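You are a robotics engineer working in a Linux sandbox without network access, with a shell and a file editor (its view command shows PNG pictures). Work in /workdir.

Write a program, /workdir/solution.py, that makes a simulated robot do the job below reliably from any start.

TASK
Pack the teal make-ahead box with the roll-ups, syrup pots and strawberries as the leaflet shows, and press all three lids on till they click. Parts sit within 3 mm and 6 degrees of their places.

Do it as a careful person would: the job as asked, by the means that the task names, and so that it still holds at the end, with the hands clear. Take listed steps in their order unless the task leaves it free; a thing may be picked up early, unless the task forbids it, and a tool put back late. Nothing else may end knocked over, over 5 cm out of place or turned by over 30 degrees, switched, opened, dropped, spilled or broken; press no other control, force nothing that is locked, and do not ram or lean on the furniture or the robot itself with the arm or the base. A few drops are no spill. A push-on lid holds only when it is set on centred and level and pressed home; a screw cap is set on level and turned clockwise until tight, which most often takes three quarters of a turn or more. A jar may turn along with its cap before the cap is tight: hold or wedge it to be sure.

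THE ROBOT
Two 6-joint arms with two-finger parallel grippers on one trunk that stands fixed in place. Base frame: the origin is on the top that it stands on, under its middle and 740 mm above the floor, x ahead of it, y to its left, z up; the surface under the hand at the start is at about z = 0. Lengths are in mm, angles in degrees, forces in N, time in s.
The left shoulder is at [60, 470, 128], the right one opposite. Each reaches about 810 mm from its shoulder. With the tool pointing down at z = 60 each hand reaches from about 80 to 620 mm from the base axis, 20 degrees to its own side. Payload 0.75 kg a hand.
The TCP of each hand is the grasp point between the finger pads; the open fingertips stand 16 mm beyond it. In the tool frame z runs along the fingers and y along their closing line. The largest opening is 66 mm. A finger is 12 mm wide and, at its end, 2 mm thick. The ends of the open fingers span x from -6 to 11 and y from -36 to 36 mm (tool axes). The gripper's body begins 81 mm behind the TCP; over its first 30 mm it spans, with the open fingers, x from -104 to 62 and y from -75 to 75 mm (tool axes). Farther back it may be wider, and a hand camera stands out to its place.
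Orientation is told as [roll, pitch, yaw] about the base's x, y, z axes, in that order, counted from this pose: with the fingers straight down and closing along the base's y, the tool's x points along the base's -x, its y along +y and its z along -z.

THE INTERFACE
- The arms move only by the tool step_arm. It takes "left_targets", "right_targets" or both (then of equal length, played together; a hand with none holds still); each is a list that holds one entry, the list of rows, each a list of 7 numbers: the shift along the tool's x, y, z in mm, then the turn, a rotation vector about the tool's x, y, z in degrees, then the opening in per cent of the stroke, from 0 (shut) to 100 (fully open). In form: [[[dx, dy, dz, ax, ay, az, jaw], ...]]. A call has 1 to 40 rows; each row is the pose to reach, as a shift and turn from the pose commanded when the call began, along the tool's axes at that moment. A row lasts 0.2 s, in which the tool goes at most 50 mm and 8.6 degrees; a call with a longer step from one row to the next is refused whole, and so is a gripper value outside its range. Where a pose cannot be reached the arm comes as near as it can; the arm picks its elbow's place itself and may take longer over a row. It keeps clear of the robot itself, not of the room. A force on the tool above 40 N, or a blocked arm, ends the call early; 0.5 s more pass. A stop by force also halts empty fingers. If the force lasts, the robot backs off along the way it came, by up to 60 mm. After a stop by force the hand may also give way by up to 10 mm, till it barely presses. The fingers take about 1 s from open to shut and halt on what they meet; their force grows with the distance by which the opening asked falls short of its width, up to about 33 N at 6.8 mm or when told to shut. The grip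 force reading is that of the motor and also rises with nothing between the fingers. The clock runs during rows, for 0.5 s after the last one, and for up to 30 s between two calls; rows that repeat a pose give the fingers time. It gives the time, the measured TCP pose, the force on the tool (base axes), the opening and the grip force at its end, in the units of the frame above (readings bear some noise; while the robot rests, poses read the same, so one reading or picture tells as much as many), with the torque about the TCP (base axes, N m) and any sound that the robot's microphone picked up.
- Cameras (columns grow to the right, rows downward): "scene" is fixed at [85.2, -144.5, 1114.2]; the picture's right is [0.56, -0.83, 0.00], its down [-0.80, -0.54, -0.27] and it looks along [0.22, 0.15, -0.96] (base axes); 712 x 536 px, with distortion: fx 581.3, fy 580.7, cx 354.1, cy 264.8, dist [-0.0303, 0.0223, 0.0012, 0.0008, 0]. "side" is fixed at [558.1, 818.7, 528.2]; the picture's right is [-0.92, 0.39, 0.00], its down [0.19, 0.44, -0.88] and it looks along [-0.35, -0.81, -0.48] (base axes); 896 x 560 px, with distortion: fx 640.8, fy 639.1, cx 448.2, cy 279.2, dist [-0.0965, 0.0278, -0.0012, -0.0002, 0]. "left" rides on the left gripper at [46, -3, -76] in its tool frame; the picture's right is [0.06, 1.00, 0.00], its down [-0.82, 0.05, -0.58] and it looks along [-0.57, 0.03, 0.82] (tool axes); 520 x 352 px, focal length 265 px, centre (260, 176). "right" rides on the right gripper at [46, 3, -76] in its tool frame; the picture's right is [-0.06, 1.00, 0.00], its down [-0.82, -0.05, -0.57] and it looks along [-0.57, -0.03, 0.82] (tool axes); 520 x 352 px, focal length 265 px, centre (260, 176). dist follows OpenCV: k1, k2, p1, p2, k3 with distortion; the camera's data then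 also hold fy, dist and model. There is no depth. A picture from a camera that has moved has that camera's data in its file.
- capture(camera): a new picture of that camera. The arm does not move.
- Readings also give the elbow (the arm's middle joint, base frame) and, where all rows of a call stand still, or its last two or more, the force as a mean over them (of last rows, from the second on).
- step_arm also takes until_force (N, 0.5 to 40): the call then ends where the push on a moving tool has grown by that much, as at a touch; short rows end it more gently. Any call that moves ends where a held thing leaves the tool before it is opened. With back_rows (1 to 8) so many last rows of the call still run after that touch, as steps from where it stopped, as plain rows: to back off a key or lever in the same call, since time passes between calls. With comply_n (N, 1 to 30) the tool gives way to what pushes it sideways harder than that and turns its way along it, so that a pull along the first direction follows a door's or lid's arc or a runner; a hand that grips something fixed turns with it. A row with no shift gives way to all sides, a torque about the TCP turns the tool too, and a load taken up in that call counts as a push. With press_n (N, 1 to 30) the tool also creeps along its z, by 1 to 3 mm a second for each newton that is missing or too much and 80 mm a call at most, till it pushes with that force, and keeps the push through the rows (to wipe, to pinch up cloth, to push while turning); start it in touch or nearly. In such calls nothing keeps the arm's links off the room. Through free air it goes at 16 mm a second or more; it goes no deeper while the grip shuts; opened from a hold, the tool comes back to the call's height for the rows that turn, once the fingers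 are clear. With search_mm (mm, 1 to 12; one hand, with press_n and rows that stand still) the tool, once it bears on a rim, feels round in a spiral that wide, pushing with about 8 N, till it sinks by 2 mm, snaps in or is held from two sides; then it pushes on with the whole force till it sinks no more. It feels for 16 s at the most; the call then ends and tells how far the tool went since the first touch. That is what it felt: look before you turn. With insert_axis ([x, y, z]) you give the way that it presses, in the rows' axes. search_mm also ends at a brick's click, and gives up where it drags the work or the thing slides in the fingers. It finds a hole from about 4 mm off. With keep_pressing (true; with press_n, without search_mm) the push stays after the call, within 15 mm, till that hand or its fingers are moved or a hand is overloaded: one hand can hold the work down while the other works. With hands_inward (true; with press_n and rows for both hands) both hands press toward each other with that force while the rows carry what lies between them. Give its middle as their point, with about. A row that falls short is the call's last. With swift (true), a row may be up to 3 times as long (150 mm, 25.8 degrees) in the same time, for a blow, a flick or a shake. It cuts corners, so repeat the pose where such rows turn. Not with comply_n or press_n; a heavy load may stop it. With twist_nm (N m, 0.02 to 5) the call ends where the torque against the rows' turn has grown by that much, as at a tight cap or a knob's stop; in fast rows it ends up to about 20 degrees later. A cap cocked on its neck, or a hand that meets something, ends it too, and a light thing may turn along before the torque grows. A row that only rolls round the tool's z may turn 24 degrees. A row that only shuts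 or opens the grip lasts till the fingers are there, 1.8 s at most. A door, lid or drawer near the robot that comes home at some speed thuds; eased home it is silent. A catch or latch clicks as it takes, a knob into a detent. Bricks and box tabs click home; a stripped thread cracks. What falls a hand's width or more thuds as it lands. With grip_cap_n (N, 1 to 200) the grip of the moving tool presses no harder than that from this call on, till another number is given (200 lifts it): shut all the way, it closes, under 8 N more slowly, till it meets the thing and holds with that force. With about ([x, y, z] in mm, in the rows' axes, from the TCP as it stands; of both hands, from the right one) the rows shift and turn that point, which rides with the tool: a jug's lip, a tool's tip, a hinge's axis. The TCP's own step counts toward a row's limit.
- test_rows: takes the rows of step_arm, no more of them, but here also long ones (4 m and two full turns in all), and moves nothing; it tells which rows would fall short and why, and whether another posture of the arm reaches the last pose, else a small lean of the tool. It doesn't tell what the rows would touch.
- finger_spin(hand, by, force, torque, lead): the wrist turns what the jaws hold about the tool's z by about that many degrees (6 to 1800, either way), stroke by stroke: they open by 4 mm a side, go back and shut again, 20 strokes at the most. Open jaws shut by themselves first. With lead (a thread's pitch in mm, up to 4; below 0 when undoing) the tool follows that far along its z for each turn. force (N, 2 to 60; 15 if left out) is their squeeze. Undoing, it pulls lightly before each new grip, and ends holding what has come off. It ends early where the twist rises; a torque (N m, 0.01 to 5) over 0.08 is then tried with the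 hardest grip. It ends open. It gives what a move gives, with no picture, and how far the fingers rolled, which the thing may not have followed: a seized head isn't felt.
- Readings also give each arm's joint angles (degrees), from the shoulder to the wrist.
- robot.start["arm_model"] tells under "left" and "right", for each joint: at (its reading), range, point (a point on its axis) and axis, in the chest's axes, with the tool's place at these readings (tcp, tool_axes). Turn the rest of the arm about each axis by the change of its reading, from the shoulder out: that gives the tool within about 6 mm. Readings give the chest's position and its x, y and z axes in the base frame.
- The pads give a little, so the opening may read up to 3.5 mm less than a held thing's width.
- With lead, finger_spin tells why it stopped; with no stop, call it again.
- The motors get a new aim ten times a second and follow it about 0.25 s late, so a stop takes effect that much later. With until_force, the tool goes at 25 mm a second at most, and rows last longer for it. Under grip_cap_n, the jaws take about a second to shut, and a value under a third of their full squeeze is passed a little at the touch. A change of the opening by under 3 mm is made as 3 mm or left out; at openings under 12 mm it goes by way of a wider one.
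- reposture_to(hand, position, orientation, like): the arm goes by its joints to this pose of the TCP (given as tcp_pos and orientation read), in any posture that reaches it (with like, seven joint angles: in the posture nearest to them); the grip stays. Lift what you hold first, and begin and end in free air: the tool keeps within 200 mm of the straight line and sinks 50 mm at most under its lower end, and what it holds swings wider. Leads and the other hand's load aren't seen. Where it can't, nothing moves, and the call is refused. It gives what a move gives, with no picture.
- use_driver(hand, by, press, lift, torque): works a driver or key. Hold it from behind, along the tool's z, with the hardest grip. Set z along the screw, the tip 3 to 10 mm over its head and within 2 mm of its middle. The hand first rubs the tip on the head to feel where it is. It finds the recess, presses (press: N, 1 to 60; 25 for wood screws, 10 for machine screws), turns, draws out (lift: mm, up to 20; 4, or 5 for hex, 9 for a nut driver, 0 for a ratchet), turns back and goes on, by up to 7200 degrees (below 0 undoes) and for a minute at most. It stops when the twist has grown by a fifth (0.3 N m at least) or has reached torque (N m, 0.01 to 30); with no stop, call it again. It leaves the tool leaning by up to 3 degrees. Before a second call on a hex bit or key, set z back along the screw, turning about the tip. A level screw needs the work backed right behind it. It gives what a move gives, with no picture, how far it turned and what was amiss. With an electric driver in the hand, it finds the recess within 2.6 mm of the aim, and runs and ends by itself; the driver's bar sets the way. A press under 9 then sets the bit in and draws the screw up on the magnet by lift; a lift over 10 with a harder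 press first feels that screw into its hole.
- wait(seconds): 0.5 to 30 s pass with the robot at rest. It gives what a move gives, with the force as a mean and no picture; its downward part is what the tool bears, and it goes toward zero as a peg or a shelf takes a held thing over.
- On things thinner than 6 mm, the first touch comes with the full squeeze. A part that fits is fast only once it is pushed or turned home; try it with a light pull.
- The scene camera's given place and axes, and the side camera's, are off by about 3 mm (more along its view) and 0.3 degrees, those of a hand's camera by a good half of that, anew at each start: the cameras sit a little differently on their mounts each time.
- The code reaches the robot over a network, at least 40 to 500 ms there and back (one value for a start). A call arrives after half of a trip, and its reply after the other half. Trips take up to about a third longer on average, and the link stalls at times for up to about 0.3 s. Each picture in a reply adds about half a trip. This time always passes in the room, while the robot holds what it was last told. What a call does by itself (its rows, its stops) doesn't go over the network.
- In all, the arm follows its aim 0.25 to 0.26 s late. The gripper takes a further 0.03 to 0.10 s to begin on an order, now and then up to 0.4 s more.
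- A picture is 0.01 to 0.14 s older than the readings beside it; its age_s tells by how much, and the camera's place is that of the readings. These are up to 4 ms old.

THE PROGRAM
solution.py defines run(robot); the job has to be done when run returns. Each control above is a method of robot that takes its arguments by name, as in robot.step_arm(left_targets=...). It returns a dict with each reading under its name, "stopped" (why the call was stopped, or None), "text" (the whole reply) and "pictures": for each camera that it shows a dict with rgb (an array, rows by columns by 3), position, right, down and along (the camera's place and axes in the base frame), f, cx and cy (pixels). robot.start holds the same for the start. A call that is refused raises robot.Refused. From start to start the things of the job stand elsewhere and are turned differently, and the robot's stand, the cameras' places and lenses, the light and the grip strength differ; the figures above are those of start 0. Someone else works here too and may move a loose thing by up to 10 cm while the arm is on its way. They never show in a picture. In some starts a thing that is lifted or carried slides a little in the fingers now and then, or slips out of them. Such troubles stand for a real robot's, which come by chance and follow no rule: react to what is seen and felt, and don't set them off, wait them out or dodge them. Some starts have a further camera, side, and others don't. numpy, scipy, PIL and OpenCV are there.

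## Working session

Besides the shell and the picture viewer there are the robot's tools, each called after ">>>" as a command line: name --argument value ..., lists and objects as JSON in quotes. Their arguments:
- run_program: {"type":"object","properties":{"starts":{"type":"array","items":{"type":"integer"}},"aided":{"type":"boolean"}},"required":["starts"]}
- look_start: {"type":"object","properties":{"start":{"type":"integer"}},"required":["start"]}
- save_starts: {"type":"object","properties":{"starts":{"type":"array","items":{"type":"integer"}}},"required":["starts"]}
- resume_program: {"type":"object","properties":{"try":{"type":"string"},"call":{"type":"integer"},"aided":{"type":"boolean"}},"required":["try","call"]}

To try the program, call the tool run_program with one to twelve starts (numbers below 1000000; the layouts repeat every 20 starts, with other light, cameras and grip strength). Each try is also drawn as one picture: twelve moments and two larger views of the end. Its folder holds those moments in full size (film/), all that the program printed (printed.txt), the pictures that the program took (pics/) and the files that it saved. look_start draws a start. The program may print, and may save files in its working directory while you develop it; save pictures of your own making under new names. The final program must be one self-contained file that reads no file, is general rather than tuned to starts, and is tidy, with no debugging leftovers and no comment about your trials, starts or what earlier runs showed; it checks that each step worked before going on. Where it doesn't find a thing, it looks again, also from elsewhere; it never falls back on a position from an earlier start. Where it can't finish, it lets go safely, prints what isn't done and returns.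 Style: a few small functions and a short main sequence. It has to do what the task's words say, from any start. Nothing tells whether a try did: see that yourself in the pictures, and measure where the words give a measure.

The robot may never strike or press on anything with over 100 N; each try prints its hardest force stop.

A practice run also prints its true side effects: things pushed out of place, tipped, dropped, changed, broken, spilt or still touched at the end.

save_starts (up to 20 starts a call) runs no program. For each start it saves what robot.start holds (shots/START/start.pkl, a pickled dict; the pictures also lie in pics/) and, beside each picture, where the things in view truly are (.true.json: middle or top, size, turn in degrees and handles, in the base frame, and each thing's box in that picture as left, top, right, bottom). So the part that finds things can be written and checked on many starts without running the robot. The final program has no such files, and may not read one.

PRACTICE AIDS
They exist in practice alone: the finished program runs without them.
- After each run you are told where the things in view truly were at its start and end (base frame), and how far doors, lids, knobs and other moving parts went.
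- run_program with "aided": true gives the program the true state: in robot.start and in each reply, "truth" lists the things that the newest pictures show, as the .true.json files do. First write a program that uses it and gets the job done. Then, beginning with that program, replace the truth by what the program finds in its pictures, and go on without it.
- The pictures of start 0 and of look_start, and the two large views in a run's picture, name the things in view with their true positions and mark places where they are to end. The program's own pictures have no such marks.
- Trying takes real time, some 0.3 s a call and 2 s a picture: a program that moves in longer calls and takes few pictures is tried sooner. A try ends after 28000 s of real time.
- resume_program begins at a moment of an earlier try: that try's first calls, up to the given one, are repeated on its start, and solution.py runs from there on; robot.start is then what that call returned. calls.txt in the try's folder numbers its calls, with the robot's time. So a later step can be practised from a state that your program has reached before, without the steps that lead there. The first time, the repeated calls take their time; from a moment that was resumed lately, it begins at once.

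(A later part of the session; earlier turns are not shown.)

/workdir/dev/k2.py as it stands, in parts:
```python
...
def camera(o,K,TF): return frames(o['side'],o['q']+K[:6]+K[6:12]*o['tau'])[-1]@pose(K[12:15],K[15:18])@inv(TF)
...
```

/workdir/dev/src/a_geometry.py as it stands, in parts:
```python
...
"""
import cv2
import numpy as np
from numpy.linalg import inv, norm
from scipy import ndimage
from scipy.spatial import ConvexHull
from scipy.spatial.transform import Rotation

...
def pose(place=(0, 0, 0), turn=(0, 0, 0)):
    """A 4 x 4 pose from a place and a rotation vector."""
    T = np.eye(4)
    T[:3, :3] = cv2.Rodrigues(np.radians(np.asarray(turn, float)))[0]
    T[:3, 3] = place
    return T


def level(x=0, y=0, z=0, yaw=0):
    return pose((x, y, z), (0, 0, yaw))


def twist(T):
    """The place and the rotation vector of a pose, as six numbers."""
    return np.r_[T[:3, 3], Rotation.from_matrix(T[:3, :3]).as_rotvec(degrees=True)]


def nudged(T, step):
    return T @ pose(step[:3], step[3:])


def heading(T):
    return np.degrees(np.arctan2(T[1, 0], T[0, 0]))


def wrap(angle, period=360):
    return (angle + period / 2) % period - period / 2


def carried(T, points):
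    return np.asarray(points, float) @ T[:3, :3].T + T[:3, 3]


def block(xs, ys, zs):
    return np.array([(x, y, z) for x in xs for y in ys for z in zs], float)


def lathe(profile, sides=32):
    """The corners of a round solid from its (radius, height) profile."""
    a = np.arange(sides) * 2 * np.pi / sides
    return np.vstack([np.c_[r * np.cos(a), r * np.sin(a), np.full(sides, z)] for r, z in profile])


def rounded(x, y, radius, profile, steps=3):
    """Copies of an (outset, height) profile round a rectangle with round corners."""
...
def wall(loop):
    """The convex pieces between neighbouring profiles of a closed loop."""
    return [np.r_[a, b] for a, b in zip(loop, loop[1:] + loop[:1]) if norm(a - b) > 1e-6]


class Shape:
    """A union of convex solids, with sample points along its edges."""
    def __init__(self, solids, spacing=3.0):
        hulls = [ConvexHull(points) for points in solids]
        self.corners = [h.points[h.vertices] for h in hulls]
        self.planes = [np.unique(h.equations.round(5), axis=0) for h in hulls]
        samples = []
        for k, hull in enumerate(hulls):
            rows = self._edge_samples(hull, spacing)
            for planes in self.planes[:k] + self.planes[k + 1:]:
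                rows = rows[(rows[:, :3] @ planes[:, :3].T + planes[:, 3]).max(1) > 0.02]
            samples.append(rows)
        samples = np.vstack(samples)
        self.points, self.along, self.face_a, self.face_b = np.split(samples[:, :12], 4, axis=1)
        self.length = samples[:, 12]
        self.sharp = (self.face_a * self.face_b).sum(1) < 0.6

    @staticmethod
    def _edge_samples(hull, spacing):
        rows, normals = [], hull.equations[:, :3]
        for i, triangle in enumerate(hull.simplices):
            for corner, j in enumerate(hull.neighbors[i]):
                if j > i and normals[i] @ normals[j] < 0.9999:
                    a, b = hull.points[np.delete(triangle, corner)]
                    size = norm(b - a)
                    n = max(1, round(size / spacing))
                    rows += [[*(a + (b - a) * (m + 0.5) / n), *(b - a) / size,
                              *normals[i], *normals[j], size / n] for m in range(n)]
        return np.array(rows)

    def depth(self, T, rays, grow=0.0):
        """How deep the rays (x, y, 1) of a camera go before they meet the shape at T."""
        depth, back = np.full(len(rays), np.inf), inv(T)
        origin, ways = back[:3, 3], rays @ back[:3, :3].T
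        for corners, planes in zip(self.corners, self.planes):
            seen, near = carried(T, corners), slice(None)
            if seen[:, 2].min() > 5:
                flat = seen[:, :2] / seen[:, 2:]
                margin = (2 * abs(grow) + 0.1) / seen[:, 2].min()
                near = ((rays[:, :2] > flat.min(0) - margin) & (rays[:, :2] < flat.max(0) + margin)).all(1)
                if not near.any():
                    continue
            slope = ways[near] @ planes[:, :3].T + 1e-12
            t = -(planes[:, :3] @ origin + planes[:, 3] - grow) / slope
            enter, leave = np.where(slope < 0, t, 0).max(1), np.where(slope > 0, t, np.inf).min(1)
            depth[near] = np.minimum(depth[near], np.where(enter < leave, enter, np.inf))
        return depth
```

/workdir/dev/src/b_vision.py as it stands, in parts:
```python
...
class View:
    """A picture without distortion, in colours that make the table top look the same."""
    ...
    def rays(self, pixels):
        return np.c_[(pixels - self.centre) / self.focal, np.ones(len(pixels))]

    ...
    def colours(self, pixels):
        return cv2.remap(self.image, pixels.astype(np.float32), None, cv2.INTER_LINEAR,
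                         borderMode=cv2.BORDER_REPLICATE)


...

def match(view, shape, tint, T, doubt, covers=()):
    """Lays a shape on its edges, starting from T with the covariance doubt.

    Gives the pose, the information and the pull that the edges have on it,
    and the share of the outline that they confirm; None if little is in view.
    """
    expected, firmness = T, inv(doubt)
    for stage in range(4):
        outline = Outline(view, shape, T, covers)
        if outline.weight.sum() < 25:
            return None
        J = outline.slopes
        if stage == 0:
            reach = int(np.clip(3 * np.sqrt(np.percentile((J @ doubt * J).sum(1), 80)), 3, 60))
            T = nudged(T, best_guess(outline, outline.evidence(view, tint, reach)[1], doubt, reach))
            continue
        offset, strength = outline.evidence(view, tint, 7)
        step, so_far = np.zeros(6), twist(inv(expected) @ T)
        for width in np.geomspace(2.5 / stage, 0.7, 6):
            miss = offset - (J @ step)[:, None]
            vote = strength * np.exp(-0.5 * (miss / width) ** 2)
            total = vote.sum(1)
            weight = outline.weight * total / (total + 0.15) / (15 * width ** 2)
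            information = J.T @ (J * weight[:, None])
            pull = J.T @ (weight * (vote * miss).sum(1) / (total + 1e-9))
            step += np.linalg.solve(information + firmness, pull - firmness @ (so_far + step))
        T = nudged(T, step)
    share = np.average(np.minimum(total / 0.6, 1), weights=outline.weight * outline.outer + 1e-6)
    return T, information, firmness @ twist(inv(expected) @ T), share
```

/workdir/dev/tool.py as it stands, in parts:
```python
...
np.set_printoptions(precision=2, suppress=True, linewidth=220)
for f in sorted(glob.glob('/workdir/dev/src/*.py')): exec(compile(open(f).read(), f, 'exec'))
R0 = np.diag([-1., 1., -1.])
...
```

View /workdir/w/s.png

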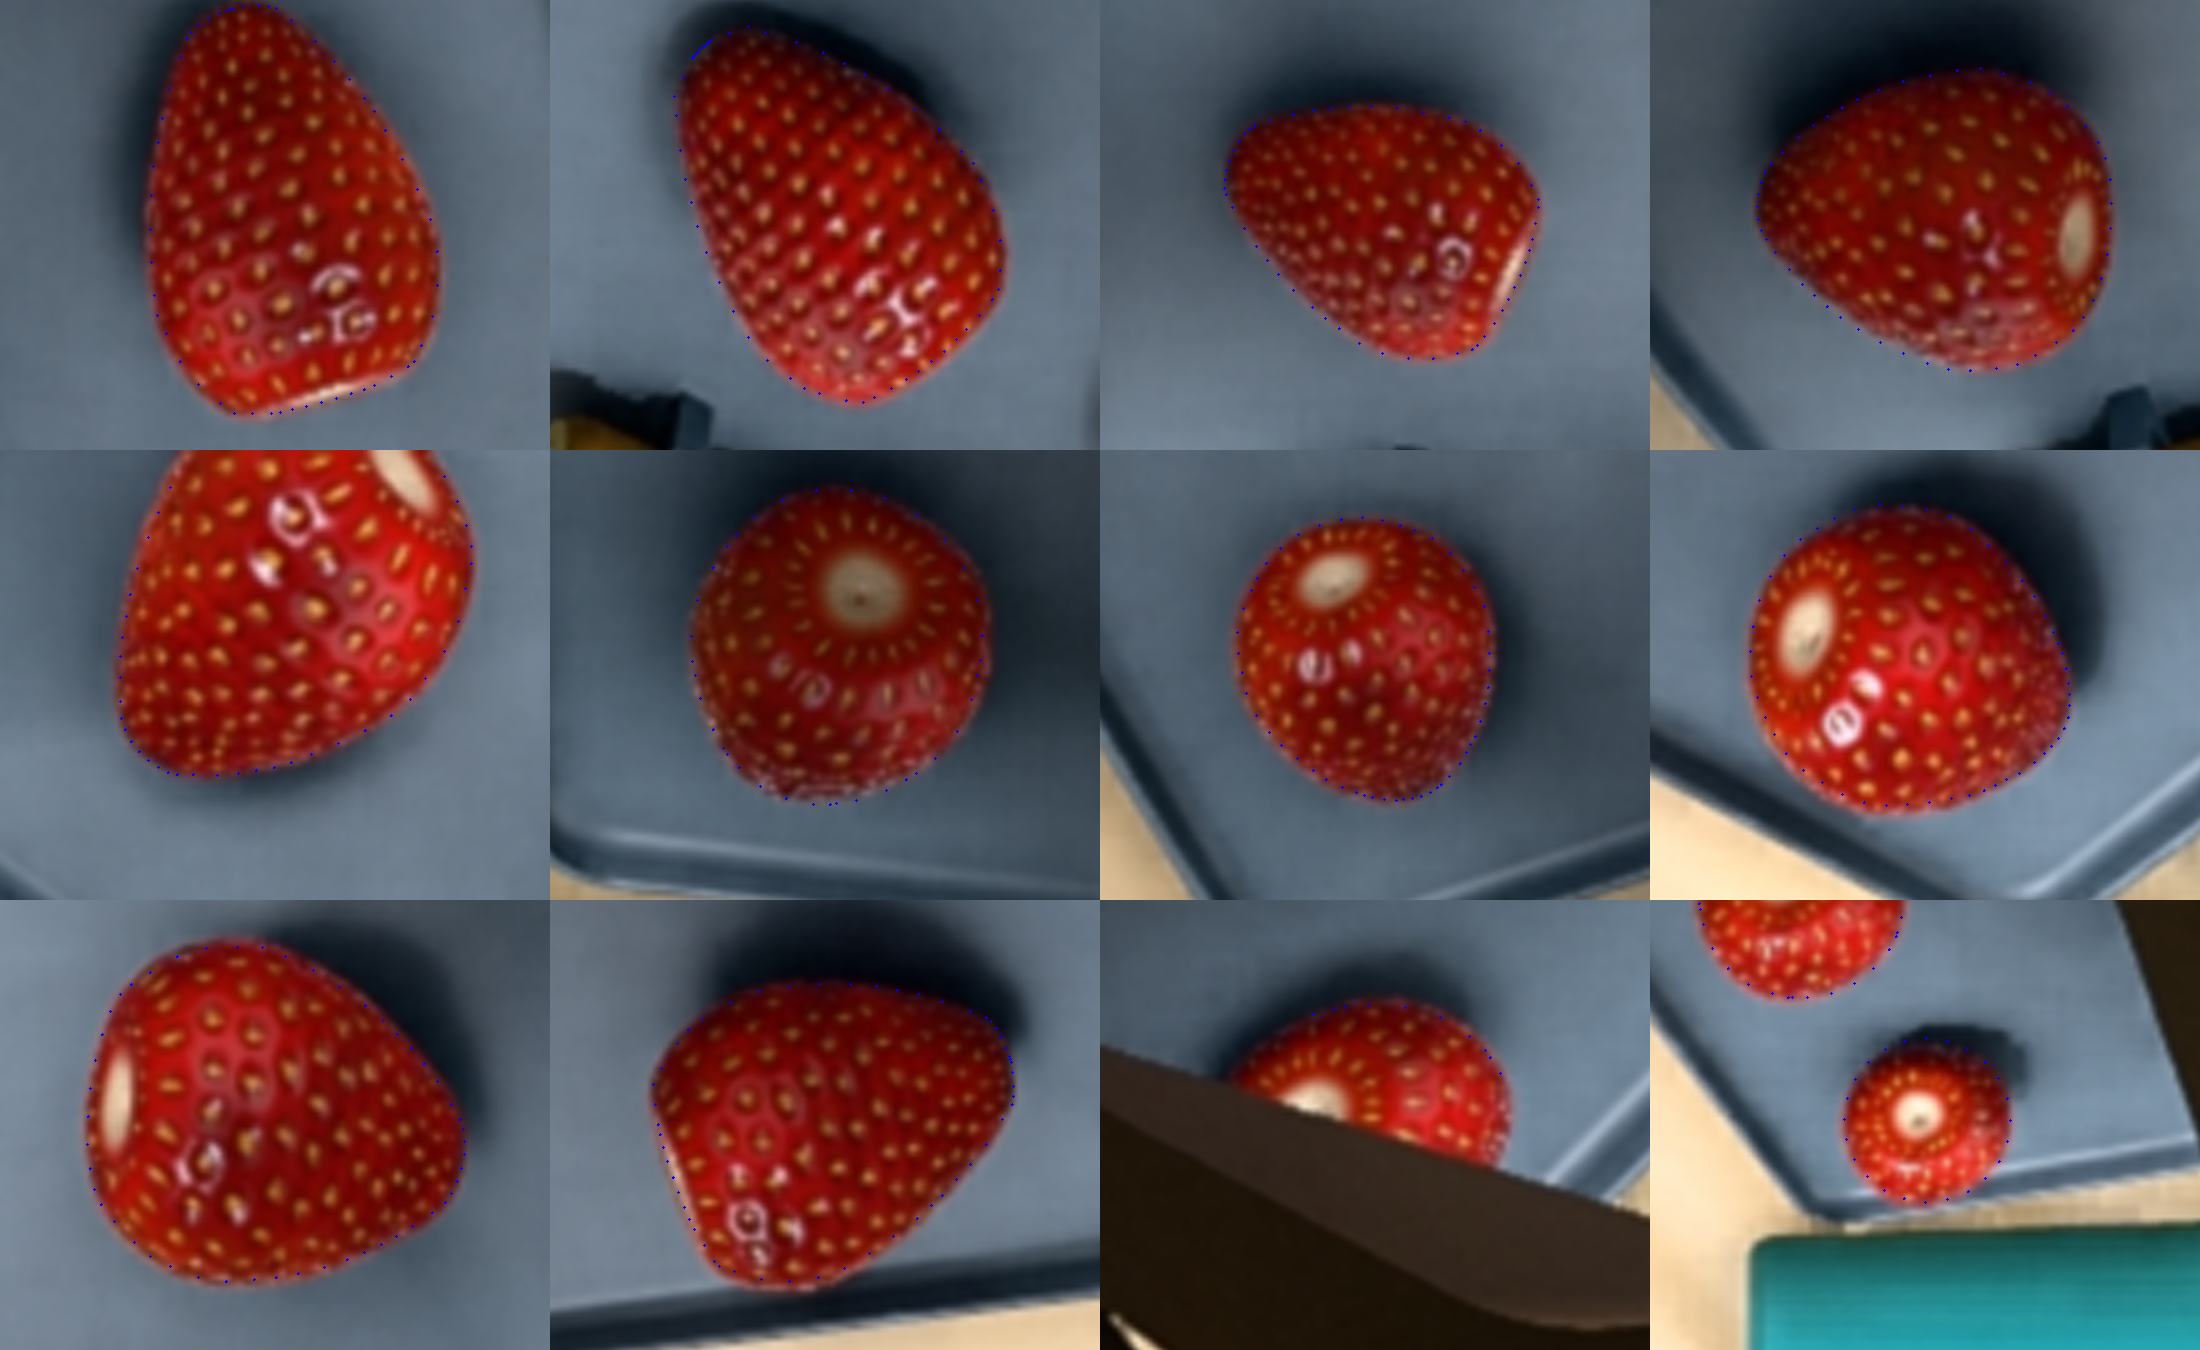

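```bash
cd /workdir; mkdir -p dev/old; cp -r dev/src dev/old/src0; sed -i "s|/workdir/dev/src/\*.py|/workdir/dev/old/src0/*.py|" dev/tool.py
python - <<'E'
p='dev/src/a_geometry.py'; s=open(p).read()
s=s.replace('''from scipy import ndimage
''','''from scipy import ndimage
from scipy.linalg import block_diag
''')
s=s.replace('''def heading(T):''','''def raised(T, height):
    return level(z=height) @ T


def adjoint(T):
    """Turns small steps of the frame T into steps of the frame that T is told in."""
    R = T[:3, :3]
    return np.block([[R, np.radians(np.cross(T[:3, 3], R, axisb=0, axisc=0))], [0 * R, R]])


def heading(T):''')
s=s.replace('''        samples = []
        for k, hull in enumerate(hulls):''','''        every = np.vstack(self.corners)
        self.bounds = block(*zip(every.min(0), every.max(0)))
        samples = []
        for k, hull in enumerate(hulls):''')
a=s.index('    def depth(self')
s=s[:a]+'''    @staticmethod
    def _near(seen, rays, grow):
        """Which rays pass through the rectangle round these points of a camera's frame."""
        if seen[:, 2].min() < 5:
            return np.full(len(rays), seen[:, 2].max() > 5)
        flat, margin = seen[:, :2] / seen[:, 2:], (2 * abs(grow) + 0.1) / seen[:, 2].min()
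        return ((rays[:, :2] > flat.min(0) - margin) & (rays[:, :2] < flat.max(0) + margin)).all(1)

    def depth(self, T, rays, grow=0.0):
        """How deep the rays (x, y, 1) of a camera go before they meet the shape at T."""
        depth, back = np.full(len(rays), np.inf), inv(T)
        if not self._near(carried(T, self.bounds), rays, grow).any():
            return depth
        origin, ways = back[:3, 3], rays @ back[:3, :3].T
        for corners, planes in zip(self.corners, self.planes):
            near = self._near(carried(T, corners), rays, grow)
            if near.any():
                slope = ways[near] @ planes[:, :3].T + 1e-12
                t = -(planes[:, :3] @ origin + planes[:, 3] - grow) / slope
                enter, leave = np.where(slope < 0, t, 0).max(1), np.where(slope > 0, t, np.inf).min(1)
                depth[near] = np.minimum(depth[near], np.where(enter < leave, enter, np.inf))
        return depth

    def gap(self, points):
        """About how far the nearest of these points is from the shape; negative inside."""
        return min((points @ planes[:, :3].T + planes[:, 3]).max(1).min() for planes in self.planes)
'''
open(p,'w').write(s)
E
cat > dev/src/c_parts.py <<'E'


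# ---------------------------------------------------------------- the parts
# A part's frame has its origin in the middle of its underside. The box's x points to its pot end.

SIGNS = (-1, 1)


def box_solids():
    solids = wall(rounded(114.8, 93, 6.8, [(-3.2, 0), (0, 3.2), (0, 55.2), (-0.8, 56), (-2.2, 56),
                                           (-3, 55.2), (-3, 0.5)]))
    ring = wall(rounded(21.65, 21.65, 21.65, [(0, 1), (0, 10.9), (-2.15, 10.9), (-2.15, 1)], 4))
    for s in SIGNS:
        solids += [block((17, 58), (s * y - 1.43, s * y + 1.43), (1, 13)) for y in (20.55, 73.55)]
        solids += [block((56.6, 59.4), (s * 19.4, s * 74.7), (1, 13.01))]
        solids += [block((9 + k * 2.6, 9 + k * 5.45), (s * 83.3, s * 91), (1, 42.5)) for k in SIGNS]
        solids += [block((106, 113), (s * 2.6, s * 5.45), (1, 42.5))]
        solids += [piece + (83.5, s * 47, 0) for piece in ring]
    return solids + [block((-112.3, 112.3), (-90.5, 90.5), (0.6, 3))]


def divider_solids(half, ribs):
    plate = np.r_[block((4.7 - half, half - 4.7), (-2, 2), [0]), block((-half, half), (-2, 2), (4.7, 46))]
    return [plate] + [block((s * 2.6, s * 5.5), (-6, 6), (0.2, 38.5)) for s in SIGNS if ribs]


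def rack_solids():
    solids = [block((-54, 54), (-86, 86), (0, 3)), block((-29.8, 29.8), (-1.8, 1.8), (1, 40))]
    for s in SIGNS:
        for k in SIGNS:
            solids += [block((s * 50.9, s * 53.9), (k * 12, k * 79), (1, 12))]
            solids += [block((s * 31.2, s * 36.9), (k * y - 1.85, k * y + 1.85), (1, 15))
                       for y in (10.5, 41.65, 48.6, 79.7)]
    return solids


def roll_solids():
    profile = [(10.7, -47.6), (12.8, -44.8), (12.8, 44.8), (10.7, 47.6)]
    return [lathe(profile)[:, [2, 0, 1]] + (0, 0, 12.8)]


def pot_solids():
    collar = rounded(21.4, 21.4, 21.4, [(0, 26.5), (0, 33), (-1.9, 33), (-1.9, 26.5)], 6)
    return [lathe([(18.3, 0), (19.4, 26.6)])] + wall(collar)


def berry_solids():
    profile = [(7.4, -18.5), (11.1, -17.5), (15.1, -12), (16.6, -5), (15.4, 2), (13.2, 9), (9.7, 16),
               (5.6, 22), (1.5, 23.6)]
    lying = level(-0.5, -0.3, 14.2, -7) @ pose(turn=(0, 24.2, 0))
    return [carried(lying, lathe(profile, 24)[:, [2, 0, 1]])]


def lid_solids():
    skirt = [block((-118.5, 118.5), (s * 96.5, s * 93.7), (0, 9)) for s in SIGNS]
    skirt += [block((s * 118.5, s * 115.7), (-96.4, 96.4), (0, 9)) for s in SIGNS]
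    return skirt + [np.vstack(rounded(35, 7, 2, [(0, 12), (0, 25.5), (-1.5, 27)], 2))]


def finger_solids(opening):
    finger = np.array([(8.75, 0, 16), (-1.5, 0, 16), (23.2, 36.7, -60), (-29.85, 7.9, -62)])
    return [(finger + (0, opening / 2, 0)) * (1, s, 1) for s in SIGNS]


def contrast(more, less, gain):
    """A tint that tells how much the colour channels 'more' outweigh the channels 'less'."""
    def tint(colours):
        a, b = colours[..., more].mean(-1), colours[..., less].mean(-1)
        return gain * (a - b) / (a + b + 20)
    return tint


def teal(colours):
    return np.clip(contrast([1, 2], [0], 5)(colours), -0.1, 1)


def white(colours):
    return np.log(colours.min(-1) + 20)


def black(colours):
    return np.clip((110 - colours.max(-1)) / 50, 0, 1)


class Kind:
    """A kind of part: how it looks, and how it is held."""

    def __init__(self, name, solids, tint, turns, width, hold, squeeze, across=False):
        self.name, self.shape, self.tint = name, Shape(solids), tint
        self.turns = turns        # the turns about z that leave it the same
        self.width = width        # between the fingers
        self.hold = hold          # the point between the fingertips
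        self.squeeze = squeeze
        self.across = across      # the fingers close along its x instead of its y
        self.height = self.shape.bounds[:, 2].max()


ROUND, HALVES = range(0, 360, 15), (0, 180)
WARM, RED, YELLOW = contrast([0], [2], 2.5), contrast([0], [1], 2.5), contrast([1], [2], 2.5)
BOX = Kind("box", box_solids(), teal, [0], 3, None, 200)
LONG = Kind("long divider", divider_solids(88.5, True), white, HALVES, 4, (21, 0, 27), 200)
SHORT = Kind("short divider", divider_solids(50, False), white, HALVES, 4, (12, 0, 27), 200)
RACK = Kind("rack", rack_solids(), WARM, HALVES, 3.6, (0, 0, 20), 200)
ROLL = Kind("roll-up", roll_solids(), WARM, HALVES, 25.6, (4, 0, 6), 4)
POT = Kind("syrup pot", pot_solids(), white, ROUND, 42, (0, 0, 21), 8)
CAP = Kind("pot lid", [lathe([(24, 0), (24, 9.4), (23.4, 10.4)])], YELLOW, ROUND, 48, (0, 0, 2), 8)
BERRY = Kind("strawberry", berry_solids(), RED, [0], 43, (0, 0, 5), 4, across=True)
LID = Kind("box lid", lid_solids(), teal, HALVES, 14, (4, 0, 14), 200)
E
cat > dev/src/d_belief.py <<'E'


# ---------------------------------------------------------------- what is where

def variances(*spreads):
    return np.diag(np.square(np.array(spreads, float)))


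class Belief:
    """A Kalman filter over the poses of cameras and things and the errors of the arms."""

    def __init__(self):
        self.links, self.doubt = [], np.zeros((0, 0))

    def add(self, link, doubt):
        self.links.append(link)
        self.doubt = block_diag(self.doubt, doubt)
        return slice(len(self.doubt) - len(doubt), len(self.doubt))

    def between(self, camera, thing):
        """The thing's pose in the camera, its slopes in the filter's state, and its covariance."""
        place = thing.place()
        J = thing.slopes(place) - camera.slopes(place)
        noise = adjoint(inv(place) @ camera.place())
        noise = noise @ variances(0.2, 0.2, 0.3, 0.05, 0.05, 0.05) @ noise.T
        return inv(camera.place()) @ place, J, J @ self.doubt @ J.T + noise

    def update(self, camera, thing, fit):
        so_far = np.zeros(len(self.doubt))
        for _ in range(3):
            T, J, spread = self.between(camera, thing)
            gain = self.doubt @ J.T @ inv(np.eye(6) + fit.information @ spread)
            total = gain @ (fit.information @ (twist(inv(T) @ fit.pose) + J @ so_far) + fit.pull)
            for link in self.links:
                link.correct((total - so_far)[link.span])
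            so_far = total
        self.doubt -= gain @ fit.information @ J @ self.doubt
        self.doubt = (self.doubt + self.doubt.T) / 2


class Link:
    """A frame with an uncertain pose, fixed in the room or riding on a parent link."""

    def __init__(self, belief, T, doubt, parent=None):
        self.belief, self.pose, self.parent = belief, T, parent
        self.span = belief.add(self, doubt)

    def place(self):
        return self.parent.place() @ self.pose if self.parent else self.pose

    def own_slopes(self):
        return np.eye(6)

    def slopes(self, frame):
        """How a frame that rides on this link moves with the filter's state."""
        J = self.parent.slopes(frame) if self.parent else np.zeros((6, len(self.belief.doubt)))
        J[:, self.span] = adjoint(inv(frame) @ self.place()) @ self.own_slopes()
        return J

    def correct(self, step):
        self.pose = nudged(self.pose, step)

    def loosen(self, doubt):
        self.belief.doubt[self.span, self.span] += doubt

    def restart(self, T, doubt, parent=None):
        self.pose, self.parent = T, parent
        self.belief.doubt[self.span] = self.belief.doubt[:, self.span] = 0
        self.loosen(doubt)
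E
cat > dev/src/e_arm.py <<'E'


# ---------------------------------------------------------------- the arms

SHOULDERS = {"left": (60, 470, 128), "right": (60, -470, 128)}
JOINTS = [((0, 0, 0), 2), ((0, 0, 0), 1), ((59.55, 0, 300), 1),
          ((0, 0, 200), 2), ((0, 0, 100), 1), ((0, 0, 104.8), 2)]
MASSES = [(0.8, (0, 0, 0)), (0.8, (20, 0, 210)), (0.32, (0, 0, 105)),
          (0.41, (0, 0, 50)), (0.12, (0, 0, 45)), (0.8, (10, 0, 0))]
MOUNTS = {"left": pose((46.39, -2.54, -75.6), (-28.087, -26.462, 83.622)),
          "right": pose((46.5, 2.6, -75.45), (-26.872, -28.548, 90.208))}
DOWN = pose(turn=(0, 180, 0))
STROKE = 66


def joint_frames(side, angles):
    """The frames of the six joints, and last that of the tool."""
    frames = [pose(SHOULDERS[side])]
    for angle, (offset, axis) in zip(angles, JOINTS):
        frames.append(frames[-1] @ pose(offset, np.eye(3)[axis] * angle))
    return frames[1:] + [frames[-1] @ pose((0, 0, 95))]


def wrist_of(side, tool):
    return tool[:3, 3] - 199.8 * tool[:3, 2] - SHOULDERS[side]


def joint_angles(side, tool):
    wrist = wrist_of(side, tool)
    upper, fore, crank = np.hypot(59.55, 300), 300, np.arctan2(59.55, 300)
    bend = np.arccos(np.clip((wrist @ wrist - upper ** 2 - fore ** 2) / (2 * upper * fore), -1, 1))
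    waist = np.arctan2(wrist[1], wrist[0])
    shoulder = (np.arctan2(norm(wrist[:2]), wrist[2]) - crank
                - np.arctan2(fore * np.sin(bend), upper + fore * np.cos(bend)))
    forearm = Rotation.from_euler("ZY", [waist, shoulder + bend + crank]).as_matrix()
    hand = Rotation.from_matrix(forearm.T @ tool[:3, :3]).as_euler("ZYZ")
    return np.degrees([waist, shoulder, bend + crank, *hand])


def gravity_torques(frames):
    centres = np.array([carried(frame, centre) for frame, (_, centre) in zip(frames, MASSES)])
    weights = np.outer([mass for mass, _ in MASSES], (0, 0, -9.81e-3))
    return np.array([frames[j][:3, axis] @ np.cross(centres[j:] - frames[j][:3, 3], weights[j:]).sum(0)
                     for j, (_, axis) in enumerate(JOINTS)])


class Arm(Link):
    """An arm whose link is its tool's true pose.

    Its errors are six joint offsets, three joints' sag under gravity and its base's shift.
    It commands each joint ahead of its goal by what friction will hold back.
    """

    def __init__(self, robot, side, belief):
        self.robot, self.side = robot, side
        self.errors = np.r_[np.zeros(6), -0.06, -0.08, -0.2, np.zeros(3)]
        super().__init__(belief, None, variances(1.5, 1.5, 1.5, 3, 2, 2.5, 0.05, 0.08, 0.2, 1, 1, 1.5))
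        self.read(robot.start)
        self.aim = self.read_pose
        self.jaw = min(self.opening, STROKE)
        self.way = np.zeros(6)                      # how each joint turned last, from -1 to 1
        self.friction = np.array([0.08, 0.25, 0.45, 0.18, 0.2, 0.16])
        self.lag_doubt = np.array([variances(1, s) for s in (0.04, 0.25, 0.15, 0.05, 0.06, 0.05)])

    def read(self, reply):
        self.reply = reply
        turn = Rotation.from_euler("xyz", reply[self.side + "_orientation"], degrees=True)
        self.read_pose = pose(reply[self.side + "_tcp_pos"], turn.as_rotvec(degrees=True)) @ DOWN
        self.angles = joint_angles(self.side, self.read_pose)
        self.torques = gravity_torques(joint_frames(self.side, self.angles))
        self.opening = reply[self.side + "_opening"]
        self.correct(0)

    def bias(self, torques):
        return self.errors[:6] + np.r_[0, self.errors[6:9], 0, 0] * torques

    def correct(self, step):
        self.errors = self.errors + step
        self.frames = joint_frames(self.side, self.angles + self.bias(self.torques))
        self.pose = pose(self.errors[9:]) @ self.frames[-1]

    def own_slopes(self):
        back = inv(self.frames[-1])
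        turns = np.array([adjoint(back @ frame)[:, 3 + axis]
                          for frame, (_, axis) in zip(self.frames, JOINTS)]).T
        return np.c_[turns, (turns * self.torques)[:, 1:4], adjoint(back)[:, :3]]

    def readings_for(self, tool):
        """The joint readings at which the tool truly has this pose, and the torques there."""
        angles = joint_angles(self.side, pose(-self.errors[9:]) @ tool)
        torques = gravity_torques(joint_frames(self.side, angles))
        return angles - self.bias(torques), torques

    def strain(self, tool):
        """Grows as a pose comes nearer to the limits of reach, and passes 1 at them."""
        angles = self.readings_for(tool)[0]
        reach = norm(wrist_of(self.side, tool))
        return max((reach - 400) / 197, (angles[4] - 60) / 62, abs(angles[5]) / 168, abs(angles[3]) / 150)

    def lead(self, torques):
        sag = np.array([0, 0.45 - 0.15 * torques[1], -0.3, 0, 0, 0])
        return sag + self.way * (self.friction + [0, 0.08 * abs(torques[1]), 0, 0, 0, 0])

    def learn_lag(self, travel):
        """After a free move: corrects the friction and what the robot is taken to aim at."""
        aimed = joint_angles(self.side, self.aim)
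        for j, miss in enumerate(aimed - self.angles - self.lead(self.torques)):
            doubt, slopes = self.lag_doubt[j], np.array([1, self.way[j]])
            doubt[0, 0] += 0.08 ** 2 + (0.3 * min(travel / 200, 1)) ** 2 + 25 * (abs(miss) > 1.2)
            gain = doubt @ slopes / (slopes @ doubt @ slopes + 0.13 ** 2)
            doubt -= np.outer(gain, slopes @ doubt)
            aimed[j] -= gain[0] * miss
            self.friction[j] += gain[1] * miss
        self.aim = joint_frames(self.side, aimed)[-1]

    def route(self, goals, pace):
        """Tool poses along straight lines through the goals, turning the way the wrist can."""
        here, poses = self.pose, []
        for goal in goals:
            spin = wrap(heading(goal) - heading(here))
            a, b = joint_angles(self.side, here), joint_angles(self.side, goal)
            spin += 360 * np.round(((b[0] - b[5]) - (a[0] - a[5]) - spin) / 360)
            lean = twist(inv(level(yaw=spin) @ here) @ goal)[3:]
            shift = goal[:3, 3] - here[:3, 3]
            n = int(max(norm(shift) / pace, (abs(spin) + norm(lean)) / 6)) + 1
            for part in np.arange(1, n + 1) / n:
                between = level(yaw=spin * part) @ here @ pose(turn=lean * part)
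                between[:3, 3] = here[:3, 3] + shift * part
                poses.append(between)
            here = goal
        return poses

    def send(self, aims, **options):
        """Commands these poses one after the other, in as many calls as it takes."""
        steps = []
        for last, aim in zip([self.aim] + aims, aims):
            step = twist(inv(last) @ aim)
            n = int(max(norm(step[:3]) / 48, norm(step[3:]) / 8.3)) + 1
            steps += [nudged(last, step * k / n) for k in range(1, n + 1)]
        for k in range(0, len(steps), 40):
            rows = [[*twist(inv(self.aim) @ aim).tolist(), 100 * self.jaw / STROKE] for aim in steps[k:k + 40]]
            self.read(self.robot.step_arm(**{self.side + "_targets": [rows]}, **options))
            if self.reply["stopped"]:
                self.aim = self.read_pose
                return False
            self.aim = steps[k:k + 40][-1]
        return True

    def move(self, *goals, jaw=None, pace=30, touch=False, **options):
        """Takes the tool through these true poses; with touch, it may be held up on the way."""
        self.jaw = self.jaw if jaw is None else float(np.clip(jaw, 0, STROKE))
        start, last, aims = self.pose, self.angles, []
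        for tool in self.route(goals, pace):
            angles, torques = self.readings_for(tool)
            self.way, last = np.clip(self.way + (angles - last) / 0.1, -1, 1), angles
            aims.append(joint_frames(self.side, angles + self.lead(torques))[-1])
        done = self.send(aims + aims[-1:], **options)
        travel = norm(twist(inv(start) @ self.pose) * (1, 1, 1, 2, 2, 2))
        self.loosen(variances(*[0.02] * 6, 0, 0, 0, 0.1, 0.1, 0.1) * travel / 100)
        if done and not touch:
            self.learn_lag(travel)
        return done

    def set_jaw(self, jaw, **options):
        self.jaw = float(np.clip(jaw, 0, STROKE))
        self.send([self.aim] * 2, **options)

    def miss(self, goal):
        """How far the tool is from a pose: along and about the base's axes."""
        return np.r_[self.pose[:3, 3] - goal[:3, 3], twist(self.pose @ inv(goal))[3:]]
E
python - <<'E'
p='/workdir/dev/src/b_vision.py'; s=open(p).read()
s=s.replace('''def match(view''','''Fit = namedtuple("Fit", "pose information pull share surprise")


def match(view''')
s=s.replace('''    return T, information, firmness @ twist(inv(expected) @ T), share''','''    shift = twist(inv(expected) @ T)
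    return Fit(T, information, firmness @ shift, share, shift @ firmness @ shift)''')
open(p,'w').write(s)
p='/workdir/dev/src/a_geometry.py'; s=open(p).read()
s=s.replace('import cv2\n','from collections import namedtuple\n\nimport cv2\n')
open(p,'w').write(s)
E
cat dev/src/*.py > w/lib.py; cd w; time python -c "
from lib import *
T=pose((10,20,30),(20,-30,50)); d=np.array([.01,.02,-.01,.01,-.02,.03])
print(twist(T@pose(d[:3],d[3:])@inv(T)), adjoint(T)@d)"
```

```text
[ 0.0130053   0.02477993 -0.00891616  0.01253295 -0.02046037  0.0287106 ] [ 0.01300427  0.02477387 -0.00892003  0.01253295 -0.02046037  0.0287106 ]
real	0m0.646s
user	0m0.682s
sys	0m0.068s
```

```bash
cd /workdir; cat > dev/src/f_room.py <<'E'


# ---------------------------------------------------------------- looking

BODY = block((-104, 62), (-75, 75), (-230, -81))
NUDGED = variances(6, 6, 2, 1.5, 1.5, 5)


class Thing(Link):
    def __init__(self, belief, kind, T, doubt):
        super().__init__(belief, T, doubt)
        self.kind = kind


class Room:
    """The robot, its cameras and the things that it knows of."""

    def __init__(self, robot):
        self.robot, self.belief, self.things = robot, Belief(), []
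        self.arms = {side: Arm(robot, side, self.belief) for side in SHOULDERS}
        self.cameras = {side: Link(self.belief, MOUNTS[side], variances(2, 2, 2.5, 0.25, 0.25, 0.25), arm)
                        for side, arm in self.arms.items()}
        scene = robot.start["pictures"]["scene"]
        turn = Rotation.from_matrix(np.c_[scene["right"], scene["down"], scene["along"]])
        self.cameras["scene"] = Link(self.belief, pose(scene["position"], turn.as_rotvec(degrees=True)),
                                     variances(3, 3, 5, 0.3, 0.3, 0.3))

    def capture(self, name):
        return View(self.robot.capture(camera=name)["pictures"][name])

    def calibrate_mount(self, side):
        """The open fingers show how a hand's camera sits on its mount."""
        arm, camera = self.arms[side], self.cameras[side]
        fingers = Link(self.belief, np.eye(4), np.zeros((6, 6)), arm)
        T, _, doubt = self.belief.between(camera, fingers)
        fit = match(self.capture(side), Shape(finger_solids(arm.opening)), black, T, doubt)
        if fit and fit.share > 0.6:
            self.belief.update(camera, fingers, fit)

    def covers(self, camera):
        """The shapes that may hide things from a camera, by their owners."""
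        back = inv(camera.place())
        covers = {thing: (thing.kind.shape, back @ thing.place(), 0.7) for thing in self.things}
        for arm in self.arms.values():
            covers[arm] = Shape(finger_solids(arm.opening) + [BODY], 100), back @ arm.place(), 1.0
        return covers

    def observe(self, camera, view, thing, covers, slack=None):
        """Measures a thing: True if it is seen, False if it is missing, None if it is out of view.

        With slack, a covariance, it is also sought as far off as it may have been moved.
        """
        kind, others = thing.kind, [cover for owner, cover in covers.items() if owner is not thing]
        T, _, doubt = self.belief.between(camera, thing)
        fit = match(view, kind.shape, kind.tint, T, doubt, others)
        if fit is None:
            return None
        firm = fit.share > 0.55 and fit.surprise < 20
        if slack is not None:
            moved = match(view, kind.shape, kind.tint, T, doubt + slack, others)
            if moved and moved.share > 0.55 and (not firm or moved.share > fit.share + 0.06):
                thing.loosen(slack)
                fit, firm = moved, True
        if firm:
            self.belief.update(camera, thing, fit)
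        return firm

    def look(self, name, focus=None, slack=NUDGED):
        """Measures all that a camera sees, and tells what became of the thing in focus."""
        camera, view, seen = self.cameras[name], self.capture(name), {}
        for thing in sorted(self.things, key=lambda thing: (thing is focus, -len(thing.kind.shape.points))):
            seen[thing] = self.observe(camera, view, thing, self.covers(camera), slack if thing is focus else None)
        return seen.get(focus)
E
cat > dev/dbg.py <<'E'


# ================================================================ development only
import os, pickle, time
np.set_printoptions(precision=2, suppress=True, linewidth=200)
NAMES = {'make-ahead box': BOX, 'long divider': LONG, 'short divider': SHORT, 'roll-up rack': RACK, 'french toast roll-up': ROLL,
         'syrup pot': POT, 'syrup pot lid': CAP, 'garnish strawberry': BERRY, 'make-ahead box lid': LID}
DBG = dict(n=0, log=[], fits=[], truth=None, room=None)
def truth_of(r):
    t = r.get('truth')
    return None if t is None else (t['things'] if isinstance(t, dict) else t)
def true_pose(t):
    k = NAMES[t['name']]
    return level(t['centre'][0], t['centre'][1], t['centre'][2] - k.height / 2, t['yaw'])
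def show(T): return '(%.1f %.1f %.1f | %.1f tilt %.1f)' % (*T[:3, 3], heading(T), np.degrees(np.arccos(min(1, abs(T[2, 2])))))
_send = Arm.send
def send(self, aims, **o):
    ok = _send(self, aims, **o); r = self.reply; s = self.side
    extra = [l for l in r['text'].split('\n') if l and not l.startswith(('left_', 'right_', 'chest', 'clock', 'left joints', 'right joints'))]
    print(f"  t={r['clock']:.0f} {s} at {show(self.pose)} open {self.opening} F {r[s + '_contact_force']} grip {r[s + '_grasp_force']}", o or '', r['stopped'] or '', extra or '')
    DBG['log'].append(dict(kind='move', side=s, r={k: v for k, v in r.items() if k != 'pictures'}, aim=self.aim, way=self.way.copy(), pose=self.pose))
    return ok
Arm.send = send
_move = Arm.move
def move(self, *goals, **o):
    ok = _move(self, *goals, **o); print('      miss', self.miss(goals[-1])); DBG['log'][-1]['goal'] = goals[-1]; DBG['log'][-1]['opt'] = o; return ok
Arm.move = move
def capture(self, name):
    r = self.robot.capture(camera=name); DBG['truth'] = truth_of(r); DBG['pic'] = r['pictures'][name]; DBG['room'] = self
    return _capture_from(self, r, name)
class _Fake:
    def __init__(s, r): s.r = r
    def capture(s, camera): return s.r
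_capture = Room.capture
def _capture_from(self, r, name):
    real, self.robot = self.robot, _Fake(r)
    try: return _capture(self, name)
    finally: self.robot = real
Room.capture = capture
_observe = Room.observe
def observe(self, camera, view, thing, covers, slack=None):
    before = thing.place(); ok = _observe(self, camera, view, thing, covers, slack)
    if ok is not None: DBG['fits'].append((thing, ok, twist(inv(before) @ thing.place())))
    return ok
Room.observe = observe
_look = Room.look
def look(self, name, *a, **k):
    DBG['fits'] = []; t0 = time.process_time(); out = _look(self, name, *a, **k); DBG['n'] += 1
    cam = self.cameras[name]; txt = []
    for thing, ok, d in DBG['fits']:
        s = f"{thing.kind.name}{'' if ok else ' NO'}"
        if abs(d).max() > .7: s += ' d' + str(d.round(1))
        c = [true_pose(t) for t in DBG['truth'] or [] if NAMES.get(t['name']) is thing.kind]
        if c:
            P = thing.place(); T = min(c, key=lambda T: norm(T[:3, 3] - P[:3, 3])); e = P[:3, 3] - T[:3, 3]
            y = 0 if thing.kind.turns is ROUND else wrap(heading(P) - heading(T), 360 / len(thing.kind.turns))
            if abs(e).max() > 1.3 or abs(y) > 1.3: s += ' ERR(%.1f %.1f %.1f|%.1f)' % (*e, y)
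        txt.append(s)
    print(f"LOOK {DBG['n']} {name} {time.process_time() - t0:.1f}s:", '; '.join(txt))
    ok, jpg = cv2.imencode('.png', DBG['pic']['rgb'][:, :, ::-1])
    DBG['log'].append(dict(kind='look', n=DBG['n'], name=name, png=jpg, pic={k: v for k, v in DBG['pic'].items() if k != 'rgb'}, cam=cam.place(), truth=DBG['truth'],
                           things=[(t.kind.name, t.place(), t.parent.side if t.parent else None, {a: b for a, b, _ in DBG['fits']}.get(t)) for t in self.things],
                           arms={s: (a.place(), a.opening, a.angles, a.errors, self.cameras[s].pose) for s, a in self.arms.items()}))
    return out
Room.look = look
def dump(): pickle.dump(DBG['log'], open('log.pkl', 'wb'))
def from_truth(room):
    rng = np.random.default_rng(0); tr = truth_of(room.robot.capture(camera='scene'))
    for t in tr:
        if t['name'] in NAMES:
            k = NAMES[t['name']]; T = true_pose(t); T[2, 3] = 9.2 if k is ROLL else 0 if T[2, 3] < 2 else 4.3
            room.things.append(Thing(room.belief, k, T @ level(*rng.normal(0, 2, 2), 0, rng.normal(0, 1)), variances(4, 4, .4, .2, .2, .1 if k.turns is ROUND else 3)))
E
cat > dev/x1.py <<'E'


def hand(x, y, z, yaw=0, pitch=0):
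    return level(x, y, z, yaw) @ pose(turn=(0, pitch, 0)) @ DOWN


def viewpoint(side, target, yaw, slant, distance, above=12):
    """The tool pose whose camera looks at target along the heading yaw, slant degrees off the plumb line."""
    camera = level(*target, yaw) @ pose(turn=(0, -slant, 0)) @ pose((0, 0, distance))
    return camera @ pose(turn=(0, 35 - above, 0)) @ DOWN @ pose(-MOUNTS[side][:3, 3])


def travel(arm, goal, height=110, **options):
    z = max(height, min(arm.pose[2, 3], goal[2, 3]))
    goals = [raised(T, z - T[2, 3]) for T in (arm.pose, goal) if T[2, 3] < z - 1]
    return arm.move(*goals, goal, **options)


def settle(arm, goal, heights, **options):
    for h in heights:
        arm.move(raised(goal, h), pace=10, **options)


def job(robot):
    room = Room(robot); L, R = room.arms['left'], room.arms['right']
    L.move(hand(250, 330, 220, -30), jaw=66); R.move(hand(250, -300, 220, 30), jaw=66)
    for side in room.arms: room.calibrate_mount(side)
    from_truth(room); room.look('scene')
    box = [t for t in room.things if t.kind is BOX][0]
    for arm, s in ((L, -1), (R, 1)):
        c = box.place()[:3, 3] + (0, 0, 30); base = np.degrees(np.arctan2(c[1] - SHOULDERS[arm.side][1], c[0] - 60))
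        for dy, slant, dist in ((0, 25, 300), (-40, 40, 280), (40, 40, 280), (0, 30, 220)):
            T = viewpoint(arm.side, c, base + dy, slant, dist)
            print('strain', arm.strain(T))
            if arm.strain(T) < 1: arm.move(T); room.look(arm.side)
        print(arm.errors)
        arm.move(hand(250, -320 * s, 200, 30 * s)); room.look(arm.side)
    shift = [t for t in room.things if t.kind is SHORT][0].place()[1, 3] + 225
    goal = level(195, 5 + .7 * shift, 0, -90)
    opts = []
    for arm in (L, R):
        for s in SIGNS:
            for f in (0, 180):
                G = level(-14, s * 91.5, 30, f) @ DOWN @ pose((-2.5, 0, -16))
                opts.append((max(arm.strain(raised(T @ G, 50)) for T in (box.place(), goal)), arm, G))
    st, arm, G = min(opts, key=lambda o: o[0]); print('strain', st, arm.side)
    other = L if arm is R else R
    travel(arm, raised(box.place() @ G, 80)); room.look(arm.side, box)
    arm.move(raised(box.place() @ G, 35), jaw=24); room.look(arm.side, box)
    settle(arm, box.place() @ G, (15, 0))
    arm.set_jaw(0, grip_cap_n=200)
    box.restart(inv(arm.place()) @ box.place(), variances(1, 1, 1, 2, 2, 1), arm)
    other.move(viewpoint(other.side, (300, 0, 40), -90 if other is L else 90, 55, 420)); room.look(other.side, box)
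    arm.move(raised(arm.pose, 30), pace=5, touch=True); room.look(other.side, box, variances(3, 3, 8, 8, 8, 3)); room.look(arm.side, box)
    print(show(box.place()), [t for t in DBG['truth'] if 'box' in t['name']])
    arm.move(raised(goal @ G, 30), pace=8); room.look(other.side, box, variances(3, 3, 8, 8, 8, 3))
    print(show(box.place()), [t for t in DBG['truth'] if 'box' in t['name']])
    arm.move(goal @ G, pace=4, touch=True); arm.set_jaw(22)
    box.restart(goal, variances(5, 5, .3, .2, .2, 3))
    arm.move(raised(arm.pose, 70), jaw=66); room.look(arm.side, box); room.look(other.side, box)
    print(show(box.place()))
    for a, b in ((L, R), (R, L)):
        a.move(hand(250, 330 * (1 if a is L else -1), 160))
    # each camera looks at the other hand's fingers
    for a, b, s in ((L, R, -1), (R, L, 1)):
        a.move(viewpoint(a.side, (250, 0, 170), 90 * s, 75, 250, 5), jaw=66)
        for yaw in (0, 45, 90, 135, 180):
            b.move(hand(250, 0, 135, s * -yaw), jaw=40); room.look(a.side)
        b.move(hand(250, 300 * s, 160), jaw=66)
        break


def run(robot):
    try: job(robot)
    finally: dump()
E
cat dev/src/*.py dev/dbg.py dev/x1.py > solution.py; python -c "import solution"
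```

```text
(no output)
```

>>> run_program --starts '[13]' --aided true

```text
start 13: the program ran to its end; ended at 109 s after 59 calls; force stops 0; side effects: none; picture: runs/009_start13/film.png
truly, at the start (base frame, mm): make-ahead box middle [271.0, -3.0, 28.0], turned 164.0 degrees; long divider middle [283.0, -260.0, 27.0], turned -90.0 degrees; short divider middle [243.0, -225.0, 27.0], turned -90.0 degrees; roll-up rack middle [410.0, 380.0, 24.0], turned -90.0 degrees; french toast roll-up middle [484.0, 225.0, 22.0], turned -90.0 degrees; french toast roll-up middle [428.0, 225.0, 22.0], turned -90.0 degrees; french toast roll-up middle [372.0, 225.0, 22.0], turned -90.0 degrees; french toast roll-up middle [316.0, 225.0, 22.0], turned -90.0 degrees; syrup pot middle [260.0, 410.0, 21.0], turned -90.0 degrees; garnish strawberry middle [253.0, 260.0, 21.0], turned -90.0 degrees; syrup pot middle [260.0, 335.0, 21.0], turned -90.0 degrees; garnish strawberry middle [253.0, 185.0, 21.0], turned -90.0 degrees; syrup pot lid middle [99.0, -278.0, 5.0], turned -92.0 degrees; syrup pot lid middle [267.0, -443.0, 9.0], turned -103.0 degrees; make-ahead box lid middle [415.0, -315.0, 18.0], turned -90.0 degrees; roll-up tray middle [365.0, 295.0, 9.0], turned -90.0 degrees
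truly, at the end (base frame, mm): make-ahead box middle [196.0, 4.0, 28.0], turned -89.0 degrees; long divider middle [283.0, -260.0, 27.0], turned -90.0 degrees; short divider middle [243.0, -225.0, 27.0], turned -90.0 degrees; roll-up rack middle [410.0, 380.0, 24.0], turned -90.0 degrees; french toast roll-up middle [484.0, 225.0, 22.0], turned -90.0 degrees; french toast roll-up middle [428.0, 225.0, 22.0], turned -90.0 degrees; french toast roll-up middle [372.0, 225.0, 22.0], turned -90.0 degrees; french toast roll-up middle [316.0, 225.0, 22.0], turned -90.0 degrees; syrup pot middle [260.0, 410.0, 21.0], turned -90.0 degrees; garnish strawberry middle [253.0, 260.0, 21.0], turned -90.0 degrees; syrup pot middle [260.0, 335.0, 21.0], turned -90.0 degrees; garnish strawberry middle [253.0, 185.0, 21.0], turned -90.0 degrees; syrup pot lid middle [99.0, -278.0, 5.0], turned -92.0 degrees; syrup pot lid middle [267.0, -443.0, 9.0], turned -103.0 degrees; make-ahead box lid middle [415.0, -315.0, 18.0], turned -90.0 degrees; box lid tray middle [365.0, -315.0, 8.0], turned -90.0 degrees
 ERR(-1.9 -2.0 0.0|0.0); short divider ERR(-0.9 -2.7 0.1|-0.1); box
LOOK 19 right 0.5s: roll-up ERR(1.5 -1.4 0.1|-0.1); roll-up ERR(0.6 -1.3 0.2|-0.3); roll-up ERR(0.1 -1.4 0.3|-0.2); roll-up ERR(0.1 -1.4 0.1|-0.1); rack; strawberry; syrup pot NO; syrup pot NO; long divider NO ERR(-0.7 -2.9 0.2|-0.1); box ERR(-1.0 -1.6 -0.2|-0.8)
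(195.0 2.4 -0.2 | -89.8 tilt 0.2)
  t=76 left at (248.2 328.7 158.5 | -179.9 tilt 0.6) open 66.1 F [1.4, -1.6, 0.6] grip 0.0   
      miss [-1.78 -1.27 -1.53 -0.49  0.3   0.1 ]
  t=81 right at (249.7 -330.0 158.7 | 180.0 tilt 0.3) open 66.1 F [0.8, -1.1, -0.2] grip 0.1   
      miss [-0.29 -0.01 -1.26  0.1   0.25 -0.04]
  t=87 left at (252.5 157.2 211.7 | 89.6 tilt 44.6) open 66.1 F [-1.7, 2.5, -0.9] grip 0.1   
      miss [-0.08  1.96 -2.34  0.39 -0.18 -0.21]
  t=90 right at (250.0 0.1 137.4 | 179.9 tilt 0.8) open 40.0 F [-1.0, -3.2, 0.2] grip 0.1   
      miss [ 0.02  0.15  2.38 -0.13 -0.83 -0.1 ]
LOOK 20 left 0.3s: box ERR(-1.0 -1.7 -0.3|-0.7); box lid NO ERR(-0.4 -2.5 -0.1|-0.2); long divider ERR(-0.8 -3.0 0.2|-0.1); pot lid ERR(-2.2 -2.5 0.1|0.0)
  t=93 right at (250.8 -0.1 133.0 | -134.9 tilt 0.3) open 40.0 F [-1.4, -4.1, 0.1] grip 0.0   
      miss [ 0.76 -0.1  -2.02 -0.22  0.23  0.11]
LOOK 21 left 0.3s: box ERR(-0.9 -1.8 -0.3|-0.7); box lid NO ERR(-0.4 -2.5 -0.1|-0.2); long divider ERR(-0.8 -3.0 0.2|-0.1); pot lid ERR(-2.2 -2.6 0.2|0.0); short divider ERR(-0.9 -2.9 0.1|-0.1)
  t=96 right at (251.1 -0.8 137.4 | -90.2 tilt 0.2) open 40.0 F [1.7, 2.8, -0.7] grip 0.0   
      miss [ 1.06 -0.8   2.42  0.14 -0.13 -0.23]
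LOOK 22 left 0.3s: box ERR(-0.9 -1.8 -0.4|-0.6); box lid NO ERR(-0.5 -2.5 -0.1|-0.2); long divider ERR(-0.7 -3.0 0.2|-0.1); pot lid ERR(-2.1 -2.6 0.2|0.0); pot lid ERR(-0.6 -3.6 0.6|0.0); short divider ERR(-0.9 -2.9 0.1|-0.1)
  t=98 right at (249.1 0.1 132.1 | -44.6 tilt 0.3) open 40.0 F [0.3, -2.2, -0.9] grip 0.1   
      miss [-0.94  0.14 -2.94 -0.    0.3   0.43]
LOOK 23 left 0.3s: box ERR(-0.8 -1.9 -0.4|-0.6); box lid ERR(-0.5 -2.5 -0.1|-0.2); pot lid ERR(-2.1 -2.7 0.2|0.0); short divider ERR(-0.9 -2.9 0.1|-0.1)
  t=101 right at (251.1 1.7 137.7 | -0.2 tilt 0.3) open 40.0 F [-0.8, -0.7, -0.3] grip 0.0   
      miss [ 1.13  1.7   2.73  0.16 -0.24 -0.23]
LOOK 24 left 0.3s: box ERR(-0.9 -1.9 -0.4|-0.6); box lid NO ERR(-0.5 -2.6 -0.1|-0.2); pot lid ERR(-2.1 -2.7 0.2|0.0)
  t=109 right at (249.0 -299.5 159.4 | -179.8 tilt 0.5) open 66.1 F [1.3, 1.2, 1.3] grip 0.0   
      miss [-0.97  0.46 -0.63  0.31  0.35  0.2 ]
```

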